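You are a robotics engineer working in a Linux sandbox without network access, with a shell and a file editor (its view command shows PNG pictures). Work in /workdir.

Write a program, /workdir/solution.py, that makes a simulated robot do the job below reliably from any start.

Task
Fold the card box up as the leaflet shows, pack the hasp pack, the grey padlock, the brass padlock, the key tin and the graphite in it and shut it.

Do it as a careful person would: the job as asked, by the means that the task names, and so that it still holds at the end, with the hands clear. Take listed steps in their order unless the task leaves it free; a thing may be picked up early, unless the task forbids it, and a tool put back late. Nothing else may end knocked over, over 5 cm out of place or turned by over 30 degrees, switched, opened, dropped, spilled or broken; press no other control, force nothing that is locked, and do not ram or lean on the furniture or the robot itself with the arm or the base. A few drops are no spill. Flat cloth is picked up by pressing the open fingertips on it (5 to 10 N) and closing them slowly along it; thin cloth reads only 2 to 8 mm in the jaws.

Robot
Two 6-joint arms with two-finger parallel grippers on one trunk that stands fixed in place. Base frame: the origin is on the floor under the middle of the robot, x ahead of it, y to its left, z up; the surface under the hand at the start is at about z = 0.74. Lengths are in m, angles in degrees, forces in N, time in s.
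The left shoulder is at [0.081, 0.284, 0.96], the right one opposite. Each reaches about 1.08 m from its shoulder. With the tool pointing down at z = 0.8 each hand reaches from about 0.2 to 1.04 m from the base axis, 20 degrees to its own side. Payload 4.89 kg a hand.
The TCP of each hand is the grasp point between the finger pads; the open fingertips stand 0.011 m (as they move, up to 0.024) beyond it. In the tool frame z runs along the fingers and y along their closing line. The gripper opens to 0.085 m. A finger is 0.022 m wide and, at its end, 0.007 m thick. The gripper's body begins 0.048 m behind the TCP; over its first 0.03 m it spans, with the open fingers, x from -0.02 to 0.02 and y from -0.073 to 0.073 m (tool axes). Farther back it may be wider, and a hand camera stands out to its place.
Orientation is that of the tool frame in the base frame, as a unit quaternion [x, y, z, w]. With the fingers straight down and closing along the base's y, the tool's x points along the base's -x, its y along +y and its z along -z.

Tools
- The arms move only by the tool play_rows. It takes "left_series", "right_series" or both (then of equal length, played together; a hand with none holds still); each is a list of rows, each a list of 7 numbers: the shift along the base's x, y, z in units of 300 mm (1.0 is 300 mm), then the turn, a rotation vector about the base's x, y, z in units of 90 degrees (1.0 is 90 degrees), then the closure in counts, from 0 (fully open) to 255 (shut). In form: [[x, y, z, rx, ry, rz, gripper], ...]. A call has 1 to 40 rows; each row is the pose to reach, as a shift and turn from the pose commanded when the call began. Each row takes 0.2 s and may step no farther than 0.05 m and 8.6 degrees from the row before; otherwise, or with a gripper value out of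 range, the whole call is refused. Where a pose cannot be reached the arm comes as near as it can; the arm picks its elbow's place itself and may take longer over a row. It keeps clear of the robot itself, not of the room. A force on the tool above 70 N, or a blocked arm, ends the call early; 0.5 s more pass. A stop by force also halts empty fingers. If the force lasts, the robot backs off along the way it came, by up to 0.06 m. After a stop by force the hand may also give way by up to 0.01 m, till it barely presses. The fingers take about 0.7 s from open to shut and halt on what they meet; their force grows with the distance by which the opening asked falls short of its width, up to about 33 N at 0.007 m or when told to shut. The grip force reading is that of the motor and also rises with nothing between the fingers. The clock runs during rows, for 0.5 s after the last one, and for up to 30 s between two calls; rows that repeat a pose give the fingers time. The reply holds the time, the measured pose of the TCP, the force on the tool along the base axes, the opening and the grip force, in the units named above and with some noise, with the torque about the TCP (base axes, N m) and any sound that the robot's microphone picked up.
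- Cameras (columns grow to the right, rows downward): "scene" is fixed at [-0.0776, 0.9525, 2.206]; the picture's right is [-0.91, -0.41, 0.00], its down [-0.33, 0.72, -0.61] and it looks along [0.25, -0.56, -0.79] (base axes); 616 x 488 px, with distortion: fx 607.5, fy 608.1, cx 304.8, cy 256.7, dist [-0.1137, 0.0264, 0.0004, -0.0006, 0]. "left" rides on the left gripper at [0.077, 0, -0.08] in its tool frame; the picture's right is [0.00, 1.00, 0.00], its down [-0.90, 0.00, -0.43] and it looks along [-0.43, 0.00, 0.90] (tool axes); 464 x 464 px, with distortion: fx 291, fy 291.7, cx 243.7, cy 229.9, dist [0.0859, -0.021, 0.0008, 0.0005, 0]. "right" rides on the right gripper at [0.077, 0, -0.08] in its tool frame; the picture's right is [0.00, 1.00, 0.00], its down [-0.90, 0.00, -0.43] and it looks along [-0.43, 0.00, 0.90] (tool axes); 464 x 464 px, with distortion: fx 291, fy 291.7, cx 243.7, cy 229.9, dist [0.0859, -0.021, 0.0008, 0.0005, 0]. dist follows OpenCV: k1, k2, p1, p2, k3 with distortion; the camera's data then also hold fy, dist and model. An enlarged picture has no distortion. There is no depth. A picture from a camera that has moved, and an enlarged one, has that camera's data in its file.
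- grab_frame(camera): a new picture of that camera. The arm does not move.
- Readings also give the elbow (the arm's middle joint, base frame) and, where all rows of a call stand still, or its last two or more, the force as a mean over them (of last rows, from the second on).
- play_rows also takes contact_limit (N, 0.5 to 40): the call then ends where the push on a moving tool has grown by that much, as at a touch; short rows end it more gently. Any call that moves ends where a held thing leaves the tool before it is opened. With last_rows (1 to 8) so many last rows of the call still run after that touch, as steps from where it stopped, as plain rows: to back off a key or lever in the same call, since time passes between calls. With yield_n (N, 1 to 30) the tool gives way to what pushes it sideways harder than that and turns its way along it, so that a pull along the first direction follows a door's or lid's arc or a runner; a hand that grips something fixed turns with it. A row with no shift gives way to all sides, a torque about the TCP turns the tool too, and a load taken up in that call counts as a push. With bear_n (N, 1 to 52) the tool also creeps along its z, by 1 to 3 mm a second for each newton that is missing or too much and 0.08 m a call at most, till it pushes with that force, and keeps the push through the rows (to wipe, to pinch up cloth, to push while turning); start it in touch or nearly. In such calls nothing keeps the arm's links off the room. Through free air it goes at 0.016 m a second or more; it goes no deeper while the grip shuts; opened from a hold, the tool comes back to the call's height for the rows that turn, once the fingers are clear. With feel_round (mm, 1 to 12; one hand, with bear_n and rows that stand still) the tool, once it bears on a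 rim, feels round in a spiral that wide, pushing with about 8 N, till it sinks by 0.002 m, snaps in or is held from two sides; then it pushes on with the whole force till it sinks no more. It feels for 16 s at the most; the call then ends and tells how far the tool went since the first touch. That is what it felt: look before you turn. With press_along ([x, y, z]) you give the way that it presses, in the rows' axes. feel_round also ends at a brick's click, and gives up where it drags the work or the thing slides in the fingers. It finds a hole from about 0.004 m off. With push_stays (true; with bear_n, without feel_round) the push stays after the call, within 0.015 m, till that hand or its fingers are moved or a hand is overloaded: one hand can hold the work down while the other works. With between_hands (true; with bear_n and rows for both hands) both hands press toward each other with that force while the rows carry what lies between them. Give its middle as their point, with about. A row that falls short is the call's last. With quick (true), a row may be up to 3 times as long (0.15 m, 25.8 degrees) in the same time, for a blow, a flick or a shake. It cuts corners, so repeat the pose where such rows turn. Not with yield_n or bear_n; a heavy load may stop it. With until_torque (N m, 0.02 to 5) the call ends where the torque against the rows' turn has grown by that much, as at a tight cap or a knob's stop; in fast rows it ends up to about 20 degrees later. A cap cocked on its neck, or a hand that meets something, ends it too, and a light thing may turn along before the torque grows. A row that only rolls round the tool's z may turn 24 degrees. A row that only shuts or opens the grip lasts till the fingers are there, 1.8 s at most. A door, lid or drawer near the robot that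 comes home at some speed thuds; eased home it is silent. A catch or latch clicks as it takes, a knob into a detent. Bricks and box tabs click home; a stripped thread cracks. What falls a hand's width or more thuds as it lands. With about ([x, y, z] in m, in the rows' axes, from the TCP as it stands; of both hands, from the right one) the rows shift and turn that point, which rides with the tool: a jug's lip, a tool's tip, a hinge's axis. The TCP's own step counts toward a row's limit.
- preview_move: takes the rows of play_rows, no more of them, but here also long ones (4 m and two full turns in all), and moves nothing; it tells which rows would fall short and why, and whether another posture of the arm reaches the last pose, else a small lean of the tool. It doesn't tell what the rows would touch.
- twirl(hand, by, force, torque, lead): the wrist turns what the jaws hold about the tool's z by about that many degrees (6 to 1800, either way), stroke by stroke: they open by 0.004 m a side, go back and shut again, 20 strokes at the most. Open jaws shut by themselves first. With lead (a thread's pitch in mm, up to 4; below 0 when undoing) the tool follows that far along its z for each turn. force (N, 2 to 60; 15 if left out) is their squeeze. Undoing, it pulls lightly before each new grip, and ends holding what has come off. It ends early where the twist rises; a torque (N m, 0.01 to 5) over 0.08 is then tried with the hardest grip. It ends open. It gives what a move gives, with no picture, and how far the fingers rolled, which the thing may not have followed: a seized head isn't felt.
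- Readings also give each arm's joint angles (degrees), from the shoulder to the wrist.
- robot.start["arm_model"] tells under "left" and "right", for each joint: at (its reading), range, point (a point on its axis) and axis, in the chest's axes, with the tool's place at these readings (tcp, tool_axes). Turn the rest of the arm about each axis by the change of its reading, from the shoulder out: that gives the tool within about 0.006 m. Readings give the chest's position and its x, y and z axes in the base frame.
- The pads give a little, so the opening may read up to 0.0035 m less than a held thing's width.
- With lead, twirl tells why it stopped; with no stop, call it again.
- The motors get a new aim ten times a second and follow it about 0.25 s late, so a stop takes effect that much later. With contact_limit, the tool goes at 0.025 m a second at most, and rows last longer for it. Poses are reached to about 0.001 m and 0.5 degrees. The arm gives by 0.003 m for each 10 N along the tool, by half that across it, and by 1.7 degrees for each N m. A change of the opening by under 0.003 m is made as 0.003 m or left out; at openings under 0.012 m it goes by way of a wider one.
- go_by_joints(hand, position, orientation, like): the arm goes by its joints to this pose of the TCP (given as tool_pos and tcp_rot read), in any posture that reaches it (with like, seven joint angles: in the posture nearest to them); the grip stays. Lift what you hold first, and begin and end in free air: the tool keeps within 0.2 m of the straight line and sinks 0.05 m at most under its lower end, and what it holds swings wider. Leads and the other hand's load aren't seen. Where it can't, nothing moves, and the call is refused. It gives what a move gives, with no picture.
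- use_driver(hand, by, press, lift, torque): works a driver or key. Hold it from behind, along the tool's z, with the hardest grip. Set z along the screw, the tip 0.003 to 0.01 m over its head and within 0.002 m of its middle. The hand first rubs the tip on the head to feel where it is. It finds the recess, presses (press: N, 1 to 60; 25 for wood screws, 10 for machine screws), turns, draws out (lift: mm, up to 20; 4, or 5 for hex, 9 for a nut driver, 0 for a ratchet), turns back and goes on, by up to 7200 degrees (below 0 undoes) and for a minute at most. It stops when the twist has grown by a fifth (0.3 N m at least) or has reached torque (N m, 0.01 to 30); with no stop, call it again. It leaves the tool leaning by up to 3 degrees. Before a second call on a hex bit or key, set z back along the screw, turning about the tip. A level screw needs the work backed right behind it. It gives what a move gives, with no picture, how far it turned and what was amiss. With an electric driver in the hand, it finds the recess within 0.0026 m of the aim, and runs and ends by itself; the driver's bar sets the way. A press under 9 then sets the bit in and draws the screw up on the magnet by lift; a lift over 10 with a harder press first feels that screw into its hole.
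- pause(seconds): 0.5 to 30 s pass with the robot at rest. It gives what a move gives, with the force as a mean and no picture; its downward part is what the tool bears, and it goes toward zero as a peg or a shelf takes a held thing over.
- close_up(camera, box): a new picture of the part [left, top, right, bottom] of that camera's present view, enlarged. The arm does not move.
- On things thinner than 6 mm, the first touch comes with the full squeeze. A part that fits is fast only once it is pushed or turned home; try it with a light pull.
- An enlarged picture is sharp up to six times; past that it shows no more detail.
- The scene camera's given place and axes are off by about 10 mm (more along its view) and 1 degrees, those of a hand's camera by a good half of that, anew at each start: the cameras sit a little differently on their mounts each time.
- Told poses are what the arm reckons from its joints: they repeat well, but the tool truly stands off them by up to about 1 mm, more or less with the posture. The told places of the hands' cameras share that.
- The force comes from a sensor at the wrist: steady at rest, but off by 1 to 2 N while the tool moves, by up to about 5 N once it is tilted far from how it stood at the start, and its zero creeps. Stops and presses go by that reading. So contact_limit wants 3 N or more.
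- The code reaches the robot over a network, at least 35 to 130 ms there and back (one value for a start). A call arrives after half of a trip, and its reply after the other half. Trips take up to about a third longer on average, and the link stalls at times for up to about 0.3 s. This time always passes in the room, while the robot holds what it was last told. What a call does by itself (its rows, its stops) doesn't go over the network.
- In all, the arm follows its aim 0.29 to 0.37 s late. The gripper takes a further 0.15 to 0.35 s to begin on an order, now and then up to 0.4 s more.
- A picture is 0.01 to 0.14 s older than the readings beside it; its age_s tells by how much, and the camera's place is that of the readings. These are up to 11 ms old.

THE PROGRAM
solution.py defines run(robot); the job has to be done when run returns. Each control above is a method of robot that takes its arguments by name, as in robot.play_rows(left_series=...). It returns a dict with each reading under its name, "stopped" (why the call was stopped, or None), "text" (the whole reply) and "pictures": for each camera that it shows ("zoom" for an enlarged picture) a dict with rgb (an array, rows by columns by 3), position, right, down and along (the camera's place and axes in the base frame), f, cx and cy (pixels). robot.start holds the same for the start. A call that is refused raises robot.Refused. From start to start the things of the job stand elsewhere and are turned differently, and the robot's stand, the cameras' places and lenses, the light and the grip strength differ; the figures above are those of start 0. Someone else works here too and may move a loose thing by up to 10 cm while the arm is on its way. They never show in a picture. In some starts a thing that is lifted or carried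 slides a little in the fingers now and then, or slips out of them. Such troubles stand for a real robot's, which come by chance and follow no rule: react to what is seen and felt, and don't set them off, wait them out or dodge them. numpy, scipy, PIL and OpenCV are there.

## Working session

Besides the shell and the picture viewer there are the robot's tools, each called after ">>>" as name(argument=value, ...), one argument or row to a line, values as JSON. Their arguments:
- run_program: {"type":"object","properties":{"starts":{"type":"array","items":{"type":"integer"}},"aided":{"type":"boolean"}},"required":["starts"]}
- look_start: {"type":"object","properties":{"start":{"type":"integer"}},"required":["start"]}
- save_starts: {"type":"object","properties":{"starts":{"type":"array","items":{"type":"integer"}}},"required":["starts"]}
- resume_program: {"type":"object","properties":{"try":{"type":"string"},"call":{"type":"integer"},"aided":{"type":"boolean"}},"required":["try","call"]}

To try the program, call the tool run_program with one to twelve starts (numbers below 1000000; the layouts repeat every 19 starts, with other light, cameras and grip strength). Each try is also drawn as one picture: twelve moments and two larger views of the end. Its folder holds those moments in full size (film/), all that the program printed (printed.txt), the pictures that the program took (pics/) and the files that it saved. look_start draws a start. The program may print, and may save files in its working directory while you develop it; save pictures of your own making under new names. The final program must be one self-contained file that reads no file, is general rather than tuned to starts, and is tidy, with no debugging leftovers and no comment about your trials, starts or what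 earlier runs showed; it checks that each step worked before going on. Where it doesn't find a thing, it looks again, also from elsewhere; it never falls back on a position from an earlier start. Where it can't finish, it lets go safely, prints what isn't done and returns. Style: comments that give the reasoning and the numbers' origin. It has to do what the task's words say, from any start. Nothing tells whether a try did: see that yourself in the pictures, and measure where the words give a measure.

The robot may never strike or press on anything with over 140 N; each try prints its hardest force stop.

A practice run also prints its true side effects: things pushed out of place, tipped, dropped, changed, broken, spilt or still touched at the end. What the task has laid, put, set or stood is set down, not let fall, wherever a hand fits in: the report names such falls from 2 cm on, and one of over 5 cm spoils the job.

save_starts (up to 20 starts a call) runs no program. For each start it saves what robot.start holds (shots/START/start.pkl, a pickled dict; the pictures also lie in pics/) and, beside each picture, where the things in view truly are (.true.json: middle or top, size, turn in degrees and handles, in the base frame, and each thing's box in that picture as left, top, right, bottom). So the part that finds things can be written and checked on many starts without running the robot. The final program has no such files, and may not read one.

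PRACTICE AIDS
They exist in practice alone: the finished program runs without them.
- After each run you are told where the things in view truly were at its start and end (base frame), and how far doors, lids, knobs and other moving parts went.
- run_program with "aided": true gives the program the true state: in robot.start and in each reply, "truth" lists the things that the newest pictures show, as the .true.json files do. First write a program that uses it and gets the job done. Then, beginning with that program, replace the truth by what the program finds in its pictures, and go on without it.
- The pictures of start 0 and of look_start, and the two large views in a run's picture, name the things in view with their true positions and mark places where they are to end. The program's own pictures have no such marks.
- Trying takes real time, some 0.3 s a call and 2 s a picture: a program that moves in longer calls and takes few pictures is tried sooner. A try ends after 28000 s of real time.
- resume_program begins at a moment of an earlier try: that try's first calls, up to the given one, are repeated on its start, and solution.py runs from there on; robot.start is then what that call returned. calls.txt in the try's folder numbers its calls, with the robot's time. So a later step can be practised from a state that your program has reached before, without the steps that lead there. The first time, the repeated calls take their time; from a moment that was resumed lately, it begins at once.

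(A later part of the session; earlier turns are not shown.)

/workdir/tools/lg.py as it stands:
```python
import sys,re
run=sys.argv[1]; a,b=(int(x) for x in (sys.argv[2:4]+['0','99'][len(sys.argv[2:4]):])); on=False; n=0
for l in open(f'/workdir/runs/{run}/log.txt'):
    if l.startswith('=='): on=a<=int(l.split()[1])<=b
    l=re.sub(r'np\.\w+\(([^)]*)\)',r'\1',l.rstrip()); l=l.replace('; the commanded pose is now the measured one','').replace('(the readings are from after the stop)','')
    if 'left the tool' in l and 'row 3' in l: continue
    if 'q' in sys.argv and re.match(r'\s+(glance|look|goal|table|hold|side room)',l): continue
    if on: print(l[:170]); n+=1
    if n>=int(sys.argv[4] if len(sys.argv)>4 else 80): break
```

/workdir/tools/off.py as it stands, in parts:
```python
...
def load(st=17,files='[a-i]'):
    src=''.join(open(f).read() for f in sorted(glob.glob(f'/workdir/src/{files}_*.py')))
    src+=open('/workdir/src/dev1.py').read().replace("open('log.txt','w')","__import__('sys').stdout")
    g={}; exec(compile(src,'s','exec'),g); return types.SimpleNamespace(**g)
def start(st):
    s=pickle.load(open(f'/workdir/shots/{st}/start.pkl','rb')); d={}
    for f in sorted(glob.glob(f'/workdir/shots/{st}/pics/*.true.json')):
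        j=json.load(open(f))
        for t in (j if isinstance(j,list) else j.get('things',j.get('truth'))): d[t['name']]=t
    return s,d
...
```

```bash
cd /workdir
cp -r src /tmp/src_054; python3 tools/lg.py 054_start14 7 8 14 | grep -v "table\|hold\|glance" | cut -c1-130; python3 tools/lg.py 054_start14 14 14 26 q | cut -c1-120;  python3 tools/lg.py 054_start2 14 14 22 q | cut -c1-120; python3 tools/lg.py 054_start1 14 14 22 q | cut -c1-120
```

```text
== 7 fold the wings in #250 501s real 745
   goal (array([ 430., -320.]), -90, 'far', array([-20.6,   3. ])) lack 14 13 17 -> 22
   look [(241, 0.9)] {'back wall': 4}
   [519s #260] true at [ 0.8 -1.8] 0.2
   push 16.6 32.8 slid -1.0 [17.1 -0.3 -0.3]
   [542s #271] pried FL [-6.  -1.4 45.1] FR [ 8.5  0.7 10.2]
   [558s #274] peak FL [-5.9 -1.1 44.8] FR [3.4 1.  2.7]
   look [(241, 0.89)] {'far wing': 97, 'back wall': 5}
   [569s #280] true at [ 0.7 -2. ] 0.1 rlw=95 lid=-1
== 14 shut the lid #418 844s real 1193
   [866s #424] T158 FL [-1.2 -2.   3.1] FR [ 0.5 -0.3  3.7]
   [870s #426] tuck 104 FL [ -3.7 -10.   12. ] FR [-0.2  4.8 -0.3]
   [872s #427] T163 FL [ -4.4 -10.9  19.1] FR [ 2.   4.3 -2.2]
   [875s #429] tuck 111 FL [-3.7 -9.4 13.9] FR [-0.4  4.4 -0.7]
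   [876s #430] T163 FL [ -4.8 -11.8  20.4] FR [ 1.2  4.1 -3. ]
   [880s #432] tuck 118 FL [-3.1 -8.5 14. ] FR [ 1.5  4.1 -0.6]
   [881s #433] T163 FL [ -3.7 -10.1  20.9] FR [ 0.9  3.5 -2.8]
Starting the step again: the lid jams
   likeness 0.29 98.5
   lid None
   [899s #444] true at [ 0.5 -1.9] 0.3 tuck=56 rlw=89 lid=32
   [909s #450] true at [ 0.3 -1.9] 0.4
   [918s #456] true at [ 0.1 -1.6] 0.4
   [935s #459] T158 FL [-1.8 -1.4  1.6] FR [-0.1 -0.3  3.2]
   [940s #461] tuck 104 FL [-1.6 -1.3  1.6] FR [0.5 0.6 3.1]
   [941s #462] T163 FL [-2.1 -1.1  2. ] FR [0.6 0.1 3.6]
   [942s #463] T166 FL [-2.  -0.9  1.6] FR [ 0.4 -0.4  3.4]
   [944s #464] T169 FL [-2.1 -1.3  1.6] FR [ 0.6 -0.3  3.5]
   [947s #466] T176 FL [-1.6 -1.5  1.5] FR [ 0.7 -0.4  4. ]
   [948s #467] T181 FL [-1.8 -0.9  1.6] FR [ 0.3 -0.4  3.9]
   [949s #468] T184 FL [-1.6 -1.1  1.9] FR [ 0.5 -0.3  3.8]
   [950s #469] T186 FL [-1.4 -0.9  1.7] FR [ 0.6 -0.1  4. ]
   likeness 0.3 94.0
   lid None
   [968s #477] true at [ 0.4 -1.7] 0.7 tuck=62
== 14 shut the lid #345 684s real 984
   [702s #350] T158 FL [-0.5  2.  -0.8] FR [ 1.3 -0.5  0.4]
   [706s #352] tuck 104 FL [-0.9  3.7 -1.7] FR [-1.2 -2.9  2.6]
   [707s #353] T163 FL [-0.6  4.3 -1.1] FR [-0.1 -3.3  0.9]
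   [708s #354] T166 FL [-1.4  4.6  2.4] FR [ 0.5 -3.7  7.1]
   [710s #355] T169 FL [0.6 5.7 2.9] FR [-1.7 -5.6 12.5]
   [714s #357] tuck 111 FL [-0.5  4.7 -1.3] FR [-0.5 -2.1  1. ]
   [715s #358] T163 FL [-2.1  4.5 -1.3] FR [ 0.9 -1.9  1.6]
   [716s #359] T166 FL [0.3 4.1 2.9] FR [-2.6 -2.7  7.5]
   [718s #360] T169 FL [-0.6  5.   2.9] FR [-2.2 -5.7 15.4]
   [721s #362] tuck 118 FL [-1.2  5.2 -1.1] FR [-0.2 -1.7  1. ]
   [723s #363] T163 FL [-0.4  4.8 -1.8] FR [-1.  -2.3  2.9]
   [724s #364] T166 FL [-1.1  4.8 -1.5] FR [-0.  -2.3  3.9]
   [725s #365] T169 FL [-0.   4.5 -1.7] FR [-2.1 -0.6  3.7]
   [728s #367] T176 FL [-0.6  0.9 -1.7] FR [ 1.7 -1.4  0.6]
   [729s #368] T181 FL [-0.8  1.1 -1.5] FR [-0.4 -0.9  1.1]
   [731s #369] T184 FL [-0.6  0.8 -1.7] FR [-0.5 -0.5  7.1]
   likeness 0.92 92.5
   lid 92.5
   [746s #374] true at [-0.4 -0.4] -0.1 lbe=89 bw=88 lid=95 tuck=85
DONE 745.6 1099
== 14 shut the lid #368 746s real 1048
   [763s #373] T158 FL [-0.7  0.1  1.5] FR [ 0.1 -2.4  3.7]
   [767s #375] tuck 104 FL [-0.9  4.   0.6] FR [-0.2 -4.7  6.1]
   [769s #376] T163 FL [-0.6  2.8  0.3] FR [-0.4 -4.9  7.3]
   [770s #377] T166 FL [-0.8  2.9 -0.2] FR [-0.8 -5.4  8.7]
   [771s #378] T169 FL [-0.5  4.9  0.5] FR [-0.3 -6.4  7.6]
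   [774s #380] T176 FL [-0.6  0.4  1.1] FR [ 0.2 -2.8  3.2]
   [776s #381] T181 FL [-0.8  0.   0.9] FR [-0.1 -2.5  4.4]
   [777s #382] T184 FL [-0.4  0.2  1. ] FR [-1.  -1.8 10.4]
   likeness 0.96 92.5
   lid 92.5
   [792s #387] true at [-0.  -1.2] -0.2 lbe=90 bw=90 lid=92 tuck=88
DONE 792.0 1127
```

```bash
cd /workdir && python3 tools/lg.py 054_start14 14 14 200 | grep -v "\] T1\|tuck 1" | cut -c1-130 | head -36; python3 tools/lg.py 054_start14 8 13 200 | grep "true at\|raised\|look" | cut -c1-130; cat > /tmp/t7.py <<'EOF'
import pickle,sys
k=pickle.load(open(f'/workdir/runs/{sys.argv[1]}/kept.pkl','rb'))
last=None
for n in sorted(k):
    if n<int(sys.argv[2]) or n>int(sys.argv[3]): continue
    t={x['name'][9:]:round(x['now']) for x in k[n][2] or [] if 'now' in x and any(w in x['name'] for w in sys.argv[4].split(','))}
    if t and t!=last: print(n,k[n][0][0],t,end='; ')
    last=t or last
EOF
python3 /tmp/t7.py 054_start14 275 450 "right lid wing"; python3 tools/ov.py 054_start14 420 421 443 444
```

```text
== 14 shut the lid #418 844s real 1193
   glance -2934.0 [ -1255. -10053. -19469.]
Starting the step again: the lid jams
   likeness 0.29 98.5
   lid None
   look [(171, 0.84), (40, 0.78)] {'back wall': 43, 'lid': 27}
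   [899s #444] true at [ 0.5 -1.9] 0.3 tuck=56 rlw=89 lid=32
   glance -4447.0 [  1167.  -5663. -15817.]
   look [(173, 0.83), (46, 1.0)] {'back wall': 43}
   [909s #450] true at [ 0.3 -1.9] 0.4
   glance -4532.0 [  1070.  -6246. -16952.]
   look [(171, 0.83), (50, 1.0)] {'back wall': 43}
   [918s #456] true at [ 0.1 -1.6] 0.4
   likeness 0.3 94.0
   lid None
   look [(272, 0.96)] {'back wall': 11, 'lid': 26}
   [968s #477] true at [ 0.4 -1.7] 0.7 tuck=62
   glance -7778.0 [    34.  -9647. -20053.]
   likeness 0.14 61.5
   lid None
   look [(115, 0.53), (231, 0.94)] {'back wall': 16, 'lid': 30}
   [1018s #499] true at [ 0.5 -2.1] 0.2 rbe=83 bw=15
   glance -6433.0 [ -1777. -11553. -22022.]
   likeness 0.05 99.5
   lid None
   look [(242, 0.93)] {'back wall': 17, 'lid': 29}
   [1070s #522] true at [ 0.3 -1.4] 0.4
FAILED Traceback (most recent call last):
  File "solution.py", line 1805, in run
    step()
    ~~~~^^
  File "solution.py", line 1697, in shut
    self.repeat(act, done)
    ~~~~~~~~~~~^^^^^^^^^^^
  File "solution.py", line 1075, in repeat
    raise Trouble(f"it did not work in {tries} attempts")
   look [(240, 0.9)] {'back wall': 6}
   [626s #306] true at [ 0.5 -2. ] 0.1
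   look [(241, 0.91)] {'back wall': 6}
   [636s #312] true at [ 0.6 -2.1] 0.2
   [656s #320] raised 88 FL [ 1.  -0.7 -7.6] FR [-0.9 -1.4 14.6]
   look [(232, 0.88)] {'back wall': 33}
   [676s #330] true at [ 0.8 -1.6] 0.4 tuck=49 llw=94
   look [(77, 1.0)] {'back wall': 26}
   [761s #375] true at [ 0.6 -0.7] 0.1 rbe=85 bw=36 lbe=85 ls=90
279 r {'right lid wing': 95}; 403 l {'right lid wing': 89}; Traceback (most recent call last):
  File "/workdir/tools/ov.py", line 37, in <module>
    v,B,bent,_=get(int(a)); im=draw(v,B,bent,'raw' not in sys.argv); cv2.putText(im,a+k[int(a)][0][0],(5,20),0,.7,(0,0,255),2); ims.append(im)
               ~~~^^^^^^^^
  File "/workdir/tools/ov.py", line 17, in get
    cam,data,truth,box,bent,gap=(*k[n],gap)[:6]
                                  ~^^^
KeyError: 420
```

View /workdir/v/o.png

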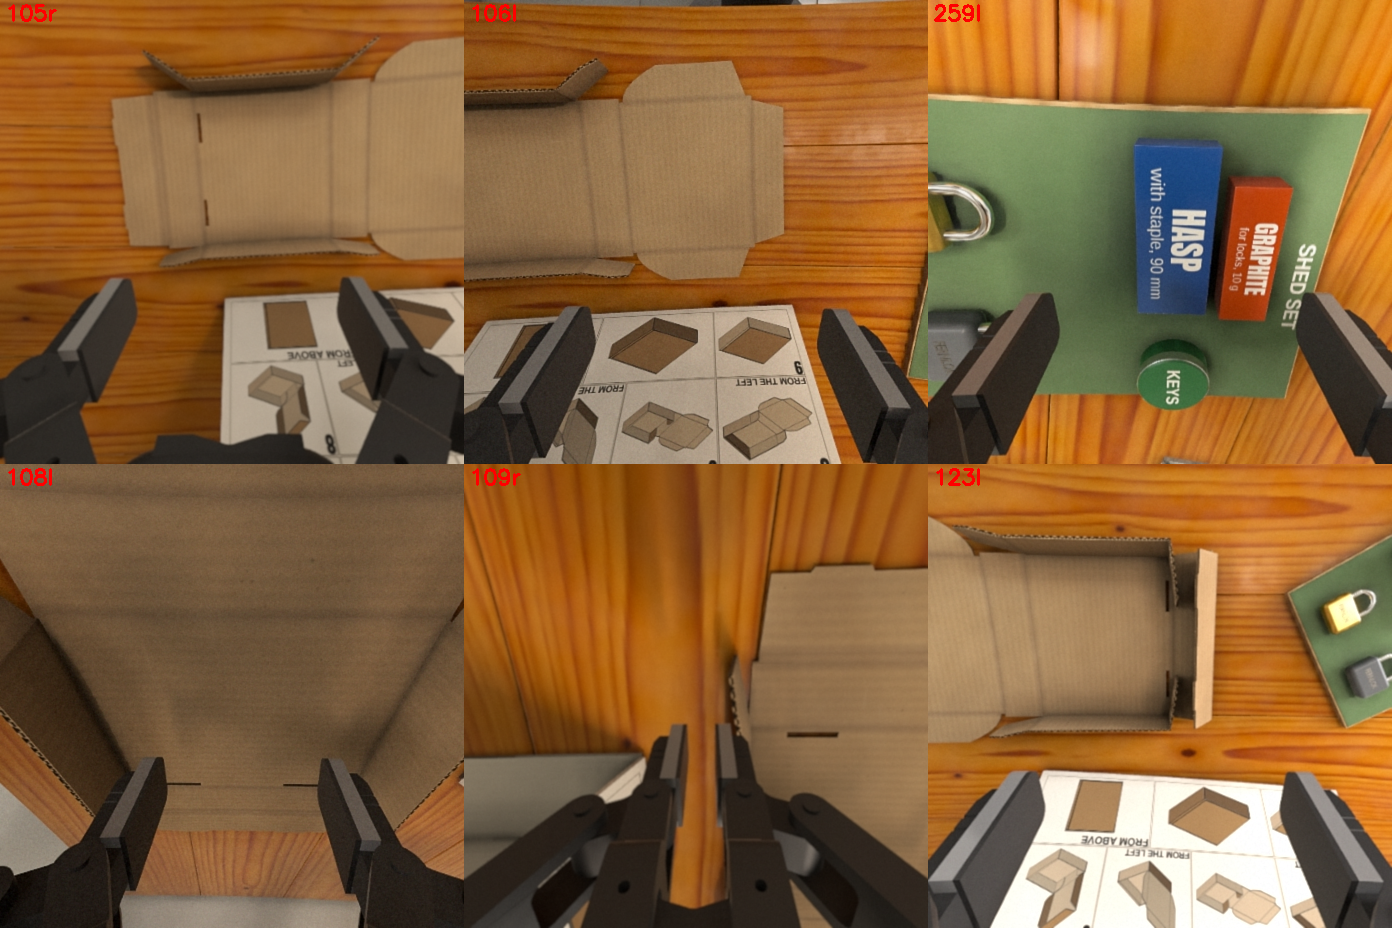

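```bash
cd /workdir && python3 tools/lg.py 054_start6 3 3 40 | grep "rolled\|true at\|look\|press" | cut -c1-120; python3 tools/lg.py 054_start14 3 3 40 | grep "rolled\|true at\|look\|press" | cut -c1-120; grep -h rolled runs/054_*/log.txt | sed 's/.*rolled//' | cut -c1-50 | tr '\n' ';'; echo; python3 tools/lg.py 054_start4 7 7 40 q | cut -c1-110; python3 tools/lg.py 054_start7 13 13 40 q | cut -c1-130
```

```text
   [236s #115] rolled FL [-5.  -7.1 33. ] FR [-2.8 -4.5 42.9]
   [247s #122] press 40 clicks 0 [65.1 83.5 52.5] FL [ 1.  -0.  -1.3] FR [-4.5 -4.8 36.5]
   [251s #125] press 46 clicks 0 [65.2 83.3 52.7] FL [-2.9  0.8  1.4] FR [-5.2 -4.  45.7]
   [255s #128] press 52 clicks 0 [65.4 83.3 52.8] FL [0.3 2.8 1.2] FR [-7.4 -4.2 53.9]
   look [(247, 0.94)] {'front wall': 51}
   [266s #134] true at [ 0.5 -0.5] -0.1 iw=73 wt=43 lfe=85 fw=52 rfe=85
   look [(238, 0.99)] {'front wall': 56, 'inner wall': 102}
   [268s #137] true at [ 0.1 -0.3] -0.1
   [289s #147] rolled FL [ 0.5  2.7 -1. ] FR [-4.8 -5.  46.2]
   look [(242, 0.96)] {'front wall': 51}
   [300s #155] true at [-0.  -0.3] -0.3
   look [(239, 0.98)] {'front wall': 55, 'inner wall': 103}
   [302s #158] true at [-0.2  0.2] -0.3
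   [324s #168] rolled FL [-0.9  4.5  6.4] FR [-3.2 -4.4 43.9]
   [337s #175] press 40 clicks 2 [63.1 83.  51.8] FL [ 0.5  0.3 -0.6] FR [-8.  -3.9 37.2]
   look [(158, 0.71), (158, 0.71)] {'front wall': 87}
   [347s #181] true at [-2.3  0.1] 0.6 wt=94 lfe=90 fw=89 iw=86 ls=90 rfe=90
   [261s #123] rolled FL [-1.9 -3.2 43.3] FR [ 1.2 -8.3 12.9]
   [273s #130] press 40 clicks 0 [63.6 85.7 53.3] FL [-6.  -6.4 37.9] FR [ 0.1 -0.8  0.1]
   [278s #133] press 46 clicks 0 [64.  86.3 53. ] FL [-5.9 -8.4 44.6] FR [ 1.   1.7 -0.6]
   [284s #136] press 52 clicks 0 [64.7 86.7 52.9] FL [-5.8 -7.2 50.5] FR [0.9 0.9 0.2]
   look [(234, 0.94)] {'front wall': 48}
   [295s #143] true at [ 0.9 -1.1] 0.0 iw=71 wt=39 rfe=85 fw=52
   look [(240, 1.0)] {'front wall': 56, 'inner wall': 101}
   [298s #146] true at [ 0.6 -0.8] -0.0
   [320s #156] rolled FL [-2.6 -1.3 43.8] FR [-0.4 -6.  12.5]
   [334s #164] press 40 clicks 2 [63.8 85.1 51.6] FL [-5.2 -6.3 37.1] FR [ 0.6 -0.3  0.3]
   look [(186, 0.86)] {'front wall': 88}
   [346s #171] true at [-1.2 -0.9] -0.5 wt=94 rs=90 rfe=90 iw=86 fw=89
 FL [-1.7 -7.3 17. ] FR [-2.4 -4.9 43.7] ; FL [-3.8 -4.3 29.4] FR [-3.6 -3.6 44.9] ; FL [-5.5 -1.7 31.4] FR [-2.6 -4.3 44.1] ; FL [-1.9 -3.2 43.3] FR [ 1.2 -8.3 12.9] ; FL [-2.6 -1.3 43.8] FR [-0.4 -6.  12.5] ; FL [-4.8 -8.3 28.9] FR [-3.6 -4.5 42.7] ; FL [-3.4 -7.6 24.5] FR [-2.8 -5.  44.1] ; FL [-4.  -7.  26.6] FR [-2.8 -4.  43. ] ; FL [-3.2 -4.  25.4] FR [-3.3 -4.1 43.6] ; FL [-4.5 -6.1 30.7] FR [-3.8 -4.5 43.8] ; FL [-5.  -7.1 33. ] FR [-2.8 -4.5 42.9] ; FL [ 0.5  2.7 -1. ] FR [-4.8 -5.  46.2] ; FL [-0.9  4.5  6.4] FR [-3.2 -4.4 43.9] ; FL [-2.5 -6.9 23.2] FR [-3.1 -3.9 44.1] ; FL [-3.8  0.7 23.1] FR [-3.3 -3.5 43.4] ;
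== 7 fold the wings in #201 424s real 640
   push 15.0 32.8 slid -0.6 [14.4 -0.6 -0.2]
   [448s #212] pried FL [-4.3  2.4 44.1] FR [ 7.3 -0.1 11.1]
   [465s #215] peak FL [-5.   2.5 44.5] FR [2.6 0.4 2.8]
   [476s #221] true at [ 0.1 -1. ] 0.0 llw=95 lid=-1
   push 14.4 32.8 slid -0.1 [-14.3   2.5   2.5]
   [498s #232] pried FL [-0.2 -0.4 -0.3] FR [-1.5  2.2 44.3]
   [515s #235] peak FL [-0.  -0.4  0.2] FR [-1.7  2.2 44.1]
   [525s #241] true at [-0.1 -1.1] -0.3
   push 15.6 32.5 slid 0.2 [-15.6   2.4   2.9]
   [548s #252] pried FL [-8.9  5.  13.2] FR [ 0.8  1.6 43. ]
   [565s #255] peak FL [-4.3 -0.2  2.9] FR [ 0.5  1.9 43.7]
   [575s #261] true at [ 0.  -1.8] -0.0
== 13 pack the graphite #343 728s real 1053
   #345 spot graphite (array([143.8, 504. ,  11. ]), 1.11) err -4.2 0.3 -3 tilt 0
   grip graphite 25.6 11.4
   STOP stopped in row 21 (left hand): the held thing left the tool
Starting the step again: stopped in row 21 (left hand): the held thing left the tool
   #353 spot graphite (array([ 83.7, 125.5,   0. ]), 1.31) err -1.2 -0.5 0 tilt 0
   #355 spot graphite (array([ 81.8, 126.5,   0. ]), 1.19) err 1.0 -0.6 0 tilt 0
   #358 spot graphite (array([ 85.7, 123.5,   0. ]), 1.05) err -3.9 0.4 -1 tilt 0
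   STOP stopped in row 10 (left hand): the force on the tool changed by as much as was asked; the commanded pose now lies on the r
Starting the step again: stopped in row 10 (left hand): the force on the tool changed by as much as was asked; the commanded pose 
   #364 spot graphite (array([ 83.7, 124.5,   0. ]), 1.28) err -1.6 0.4 -2 tilt 0
   #366 spot graphite (array([ 83.7, 125.5,   0. ]), 1.19) err -1.2 -0.5 0 tilt 0
   #369 spot graphite (array([ 85.7, 123.5,   0. ]), 1.08) err -3.9 0.4 0 tilt 0
   STOP stopped in row 10 (left hand): the force on the tool changed by as much as was asked; the commanded pose now lies on the r
Starting the step again: stopped in row 10 (left hand): the force on the tool changed by as much as was asked; the commanded pose 
   #375 spot graphite (array([ 82.7, 125.5,   0. ]), 1.28) err -0.3 -0.1 -2 tilt 0
   #377 spot graphite (array([ 81.8, 126.5,   0. ]), 1.22) err 1.0 -0.6 0 tilt 0
   #380 spot graphite (array([ 85.7, 123.5,   0. ]), 1.05) err -3.9 0.4 -1 tilt 0
   grip graphite 25.6 11.5
   STOP stopped in row 13 (left hand): the force on the tool changed by as much as was asked; the commanded pose now lies on the r
   set down 3.4 [-0.6 -0.5 -0.9] stopped in row 13 (left hand): the force on the tool changed by as much as was a
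   #393 spot graphite (array([ 62.4, -33.3,   3. ]), 1.2) err -2.9 0.8 -1 tilt 0
```

```bash
cd /workdir && wc -l src/* && ls
```

```text
    121 src/a_kin.py
    167 src/b_rig.py
     93 src/c_box.py
    299 src/d_eyes.py
     89 src/dev1.py
     83 src/e_items.py
    312 src/f_work.py
    317 src/g_fold.py
    318 src/h_pack.py
     26 src/hook_drag.py
      2 src/hook_fw.py
     28 src/hook_prev.py
     11 src/hook_trace.py
     13 src/i_run.py
     29 src/m.py
      0 src/old
   1908 totalwc: src/old: Is a directory
```

```bash
cd /workdir && cat src/h_pack.py src/i_run.py
```

```text
class Packer(Folder):
    """Packing, with the left hand, which is on the board's side; and shutting the lid."""
    BOARD = 11      # the board's thickness
    GRIP = 3.5      # fingertips above a thing's foot

    def __init__(self, robot):
        super().__init__(robot)
        self.seen = {}      # where each thing that is still to pack was last seen: its foot and its heading
        self.inside = []    # the outlines of the packed things, in the box's frame

    def ground(self, point):
        """The point under `point` on the board, the box's floor or the table."""
        point = np.array([*point[:2], TABLE])
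        if self.room.from_board(point) < -5:
            return point + UP * self.BOARD
        return point + UP * CARD * np.all(np.abs(self.box.local(point)[:2]) < (101, 89))

    def spot(self, item, view, near, reach, least=0.6):
        """Looks for the thing in the view, and once more if it lies higher or lower than supposed.
        Gives the score of the match if it is better than `least`, else 0."""
        foot, heading, score = item.find(view, self.ground(near), reach, self.room)
        if score > 0.4 and self.ground(foot)[2] != foot[2]:
            foot, heading, score = item.find(view, self.ground(foot), 15, self.room)
        self.compare_item(item, (foot, heading, score))  # dev
        if score <= least:
            return 0
        self.seen[item.name] = foot, heading
        return score

    def seek(self, item, near):
        """Looks for the thing round `near`, on the board and in the box, each from up to three sides.
        A thing in full view scores over 0.8, which glare on the wood does not; failing that the best match counts."""
        best = 0
        for side, place in itertools.product(np.array([(-1, 0, 0), (0, 1, 0), (0, -1, 0)]),
                                             (near, self.room.board, self.box.origin)):
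            with contextlib.suppress(Trouble):
                eye = self.eye(self.ground(place) + 70 * side, 260, side, 0)
                view, = self.views_from({"left": eye}, max(self.top(), 150) + 20)
                best = max(best, self.spot(item, view, place, 200, max(best, 0.55)))
            if best > 0.8:
                break
        if not best:
            raise Trouble(f"the {item.name} was not found")

    def take_stock(self, item, near):
        """Looks for the thing, and in the same view for those that are to be packed after it."""
        self.seek(item, near)
        view = self.snap("left")
        for other in ITEMS[ITEMS.index(item) + 1:]:
            self.spot(other, view, self.room.board, 200, 0.75)

    def skim(self, goal, least=45, **options):
        """Takes the left hand to over the goal, as low as the box allows, so that what slips falls little.
        A thing sticks out up to 60 mm from the fingers; farther out the hand is higher than a 45 degree cone."""
        rim = self.box.point(rim_points(folded(self.bent))[0][1])

        def clear(pose):
            away = np.linalg.norm(rim[:, :2] - pose.p[:2], axis=1)
            return self.over(pose, max(least, np.max(rim[:, 2] - TABLE + 20 - np.maximum(away - 60, 0))))

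        start = clear(self.rig.aim["left"])
        way = self.rig.line("left", start, clear(goal), self.rig.joints("left"), 28)[0]
        self.rig.go({"left": [start] + [clear(pose) for pose in way]}, rest=1, **options)
        self.rig.settle("left")

    def apart(self, item, seen):
        """Gives a measure of how far points stay from the card and from all things but this one."""
        shapes = [other.outline(*seen[other.name]) for other in ITEMS if other is not item and other.name in seen]
        shapes += [self.box.point(shape) for shape in self.inside + [np.vstack(panel) for panel in folded(self.bent).values()][1:]]
        hulls = [ConvexHull(shape[:, :2]).equations for shape in shapes]
        return lambda points: min((points[:, :2] @ hull[:, :2].T + hull[:, 2]).max(1).min() for hull in hulls)

    def within(self, outline):
        """Whether it lies on the box's floor, clear of where the wings, the tuck and the back wall come."""
        x, y, _ = self.box.local(outline).T
        return np.abs(x).max() < 91 and y.min() > -80 and y.max() < 70

    def place_for(self, item):
        """The thing's own place in the box or, if another has come to lie there, the nearest free one."""
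        apart, heading = self.apart(item, self.seen), np.arctan2(*self.box.vector([*item.along, 0])[1::-1])
        for x, y, turned in sorted(itertools.product(range(-120, 121, 4), range(-100, 101, 4), (0, 30)), key=np.linalg.norm):
            place = self.box.point((item.place[0] + x, item.place[1] + y, CARD)), heading + turned * np.pi / 60
            outline = item.outline(*place)
            if self.within(outline) and apart(outline) > 2 and apart(item.fingers(*place, 0, 3)) > 0:
                return place
        raise Trouble(f"there is no room for the {item.name}")

    def grips(self, item, seen):
        """The (heading, shift, spare) of each way to get the fingers down beside the thing."""
        (foot, heading), apart = seen[item.name], self.apart(item, seen)
        headings = np.radians(np.arange(0, 180, 15)) if item.disc else [heading]
        shifts = [shift for shift in range(-27, 28, 9) if abs(shift) <= max(item.length / 2 - 18, 0)]
        return [grip for grip in itertools.product(headings, shifts, (7, 4.5)) if apart(item.fingers(foot, *grip)) > 2]

    def grasp(self, item):
        """The poses to take the thing, with open jaws, and to put it down. Of the ways to hold it the roomiest
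        with the least turning is chosen. Close to its base the arm only reaches with the hand leaning."""
        (foot, heading), (place, along) = self.seen[item.name], self.place_for(item)
        ways = []
        for (heading, shift, spare), sign, lean in itertools.product(self.grips(item, self.seen) or [(heading, 0, 7)],
                                                                     (1, -1), (0, 15, -15)):
            poses = []
            for point, angle, gap in ((foot, heading, item.width + 2 * spare), (place, along, item.width)):
                R = axes(-UP, sign * np.array([*ray(angle), 0])) @ turn((0, np.radians(lean), 0))
                tip = point + (*shift * ray(angle), self.GRIP + abs(lean) / 7)
                poses.append(Pose(tip - R[:, 2] * tip_reach(item.width), R, gap))
            turning = [np.linalg.norm(rotvec(poses[0].R.T @ pose.R)) for pose in (self.rig.aim["left"], poses[1])]
            ways.append((turning[0] + turning[1] / 2 + abs(lean) + abs(shift) / 4 - spare, *poses))
        for _, take, put in sorted(ways, key=lambda way: way[0]):
            if self.rig.can([{"left": [self.over(take, 75), take, self.over(take, 75), self.over(put, 75), put]}]):
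                return take, put
        raise Trouble(f"the {item.name} is out of reach")

    def nudge(self, item):
        """Makes room for the fingers by the shortest push, on the thing or on a neighbour, that does it."""
        movers = [other for other in ITEMS if other.name in self.seen]
        for far, mover, degrees in itertools.product(range(10, 71, 6), movers, range(0, 360, 30)):
            (foot, heading), apart = self.seen[mover.name], self.apart(mover, self.seen)
            way, outline = np.array([*ray(heading + np.radians(degrees)), 0]), mover.outline(foot, heading)
            start = foot + way * (((outline - foot) @ way).min() - self.STEP[0] - 4)
            finger = laid(list(itertools.product((-13, 0, 13), (-11, 0, 11))), start, heading + np.radians(degrees))
            # Only a push square to a side goes straight. It goes 6 mm farther than needed.
            path = [foot + way * along for along in range(0, far + 7, 2)]
            if (degrees % 90 and not mover.disc or apart(finger) < 2 or self.ground(path[-1] + way * 15)[2] != foot[2]
                    or min(apart(outline + point - foot) for point in path) < min(apart(outline) - 0.5, 2)
                    or not self.grips(item, {**self.seen, mover.name: (foot + way * far, heading)})):
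                continue
            for R in sorted((axes(-UP, np.cross(way, UP * sign)) for sign in (1, -1)),
                            key=lambda R: -np.trace(R.T @ self.rig.aim["left"].R)):
                down = Pose(start + UP * (self.GRIP + tip_reach(0)), R, 0)
                if self.rig.can([{"left": [self.over(down, 75), down, down.moved(way * far)]}]):
                    log("   nudge", mover.name, far, degrees)  # dev
                    self.skim(down, 75)
                    self.rig.go({"left": [down]}, step=3, contact_limit=8)
                    self.rig.go({"left": [down.moved(way * (far + 10))]}, step=4, contact_limit=12)
                    self.rig.go({"left": [down.moved(way * far), self.over(down.moved(way * far), 75)]}, step=15)
                    self.seen[mover.name] = path[-1], heading
                    return
        raise Trouble(f"there is no room for the fingers beside the {item.name}")

    def take(self, item):
        """Picks the thing up. Gives the poses of `grasp`."""
        rig = self.rig
        for _ in range(7):
            # It may be moved while the hand is on its way, so it is looked at again from just above.
            foot = self.seen[item.name][0]
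            self.skim(self.grasp(item)[0].moved(gap=85), 75)
            if not self.spot(item, self.snap("left"), foot, 110):
                self.seek(item, foot)
            elif np.linalg.norm(self.seen[item.name][0] - foot) < 12:
                if self.grips(item, self.seen):
                    break
                self.nudge(item)
                self.take_stock(item, self.seen[item.name][0])
        else:
            raise Trouble(f"the {item.name} does not stay in its place")
        take, put = self.grasp(item)
        rig.go({"left": [self.over(take, 75)]}, rest=2)
        rig.go({"left": [take.moved(UP * (item.height + 2))]}, step=20)
        rig.go({"left": [take]}, step=self.touch_step("left", take), contact_limit=8)
        # 4 mm short of the width give 12 to 20 N, which holds a padlock and spares a carton.
        for squeeze in (4, 7):
            rig.go({"left": [take.moved(gap=item.width - squeeze)]}, rest=3)
            log("   grip", item.name, rig.opening("left"), rig.reply["left_gripper_force"])  # dev
            if self.holds(item):
                return take, put
        raise Trouble(f"the {item.name} was not gripped")

    def holds(self, item):
        return abs(self.rig.opening("left") - item.width) < 5 and self.rig.reply["left_gripper_force"] > 7

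    def set_down(self, item, pose):
        """Lowers the thing until it touches and lets it go. It may have slid down in the fingers."""
        rig, pose = self.rig, pose.moved(gap=self.rig.aim["left"].gap)
        rig.go({"left": [pose.moved(UP * 24)]}, step=20, carrying=True)
        stop = rig.move({"left": [pose.moved(-UP * 1.5)]}, step=2, contact_limit=6, carrying=True)
        high = rig.measured("left").p[2] - pose.p[2]
        log("   set down", round(high, 1), rig.force("left"), (stop or "")[:80])  # dev
        if high > 13:
            return False
        rig.go({"left": [rig.aim["left"].moved(gap=item.width + 8)]}, rest=3)
        rig.go({"left": [self.over(rig.aim["left"], 75)]}, step=20)
        return True

    def pack(self, item):
        rig = self.rig

        def act(attempt):
            self.make_room([{"left": self.box.pose((*item.place, 12), (0, self.hand_for("near")[1]), gap=50)}], self.box)
            # The right hand watches the box from beside it.
            if np.linalg.norm(self.aside("right").p - rig.aim["right"].p) > 40:
                self.travel({"right": self.aside("right")})
            if attempt or item.name not in self.seen:
                self.take_stock(item, self.seen[item.name][0] if item.name in self.seen else self.room.board)
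            take, put = self.take(item)
            try:
                before = self.box
                self.skim(put.moved(gap=rig.aim["left"].gap), carrying=True)
                if not self.in_place() and self.make_out([self.snap(hand) for hand in HANDS]):
                    put = self.box.adopt(put, before)
                    self.skim(put.moved(gap=rig.aim["left"].gap), carrying=True)
                if not self.holds(item):
                    raise Trouble(f"the {item.name} slipped out")
                if not self.set_down(item, put):
                    raise Trouble(f"something is in the way of the {item.name}")
                put_down.append(attempt)
            except Trouble:
                if self.holds(item):
                    self.skim(take.moved(gap=rig.aim["left"].gap), carrying=True)
                    self.set_down(item, take)
                raise
            finally:
                self.seen[item.name] = self.ground(rig.aim["left"].tip), self.seen[item.name][1]

        def packed():
            return item.name in self.seen and self.within(item.outline(*self.seen[item.name]))

        def done():
            near = self.seen[item.name][0] if item.name in self.seen else self.room.board
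            if rig.aim["left"].tip[2] < TABLE + 100:
                rig.go({"left": [self.over(rig.aim["left"].moved(gap=85), 130)]}, rest=2)
            if not self.spot(item, self.snap("left"), near, 60, 0.7):
                self.seek(item, near)
            # A thing that has dropped into the box, or lies well off its place, is taken up once more.
            off = np.linalg.norm(self.seen[item.name][0] - self.place_for(item)[0])
            return packed() and put_down and (off < 8 or len(put_down) > 1)

        put_down = []
        try:
            self.repeat(act, done, 6)
        except Trouble:
            if not packed():
                raise
        self.inside.append(self.box.local(item.outline(*self.seen.pop(item.name))))

    def shut(self):
        """The back hand pushes the lid over from outside. With the lid 22 degrees short of shut the front
        hand turns the tuck in, and both go down together until the tuck is behind the front wall."""
        hand, rig = self.back, self.rig

        def pushing(wall, total, along, lean):
            off = CARD / 2 + 9 * abs(np.sin(np.radians(total + lean)))      # the fingertip's corner touches
            return self.box.pose(lid_point(wall, total - wall, along, -off), (0, 1), (0, -lean))

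        def steering(total, tuck, down):
            a = np.radians(tuck)
            point = lid_point(90, total - 90, 168.6 + down * np.cos(a) + 1.5 * np.sin(a), down * np.sin(a) - 1.5 * np.cos(a))
            return self.box.pose(point + (0, 3, -5), (-1, 0), (0, 60))

        def jammed(zero):
            # Rightly steered, the lid goes down under 7 N.
            return (rig.force(hand) - zero)[2] > 11

        def act(attempt):
            start = self.bent["back wall"] + 0.77 * self.bent.get("lid", 0)
            way = [a for a in ((35, 35, 150, 55), (45, 45, 150, 55), (55, 55, 140, 55), (70, 75, 120, 55),
                               (85, 95, 100, 55), (90, 115, 85, 50), (90, 130, 78, 45), (90, 145, 72, 42)) if a[1] > start]
            first = pushing(start - 14, start - 14, 195, 55) if start < 60 else pushing(90, 140, 72, 42).moved(UP * 25)
            self.arrive({hand: first, self.front: self.box.pose((0, 140, 105), (-1, 0), (0, 60))},
                        {hand: pushing(90, 170, 70, 40), self.front: steering(169, 104, 17)})
            zero = rig.force(hand)
            rig.go({hand: [pushing(*a) for a in way + [(90, 158, 70, 40)]]}, step=12, rest=1)
            self.bent.update({"back wall": 90, "lid": 70})
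            self.show("T158", self.front)  # dev
            rig.go({self.front: [steering(158, *a) for a in ((30, 50), (48, 36), (65, 33))]}, step=8)
            for tuck in (104, 111, 118):
                rig.go({self.front: [steering(158, 85, 26), steering(158, tuck, 22)]}, step=5, rest=1)
                self.show(f"tuck {tuck}", self.front)  # dev
                for total, down in ((163, 20), (166, 18), (169, 17)):
                    rig.go({hand: [pushing(90, total + 2, 70, 40)], self.front: [steering(total, tuck, down)]}, step=5, rest=1)
                    self.show(f"T{total}", self.front)  # dev
                    if jammed(zero):
                        break
                else:
                    break
                rig.go({hand: [pushing(90, 158, 70, 40)], self.front: [steering(158, 85, 26)]}, step=5, rest=1)
            else:
                raise Trouble("the lid jams")
            rig.go({self.front: [rig.aim[self.front].moved(self.box.vector((0, 30, 10)))]}, step=8)
            for total in (176, 181, 184, 186):
                rig.go({hand: [pushing(90, total, 70, 40)]}, step=3, rest=1)
                self.show(f"T{total}", self.front)  # dev
                if (rig.force(hand) - zero)[2] > 7 and total > 181 or (rig.force(hand) - zero)[2] > 20:
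                    break
            rig.wait(8)
            rig.go({hand: [rig.aim[hand].moved(UP * 80)]}, step=8)
            self.bent.update({"lid": 91, "tuck": 90})

        def done():
            views = self.views_from(self.look_poses(over=(130, -120)))
            lid = lid_angle(views, self.box)
            log("   lid", lid)  # dev
            if lid is None:
                self.bent.update({"back wall": 50, "lid": 20, "tuck": 70})
                self.look("back wall", "lid")
                return False
            # A tuck that has missed the box stands out beyond the front wall.
            self.bent.update({"back wall": 90, "lid": lid, "tuck": 90})
            if not self.make_out(views, ("tuck",)):
                self.look("tuck")
            return lid > 88 and self.bent["tuck"] > 55

        self.repeat(act, done)

    def steps(self):
        return [("find the blank", self.survey),
                ("fold the sides up", self.sides),
                ("fold the front ears in", lambda: self.ears("front")),
                ("lock the front wall", self.front_wall),
                ("fold the back ears in", lambda: self.ears("back")),
                ("lift the tuck", self.tuck),
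                ("fold the back wall up", lambda: self.back_wall(0)),
                ("fold the wings in", self.wings),
                ("raise the lid", lambda: self.back_wall(40)),
                *[(f"pack the {item.name}", lambda item=item: self.pack(item)) for item in ITEMS],
                ("shut the lid", self.shut)]


def run(robot):
    job = Packer(robot)
    steps = job.steps()
    try:
        while steps:
            steps[0][1]()
            steps.pop(0)
        print("The box is folded, packed and shut.")
    except (Trouble, robot.Refused) as trouble:
        print(f"Stopped, because {trouble}. Not done: {', '.join(name for name, _ in steps)}.")
    job.stand_clear()
```

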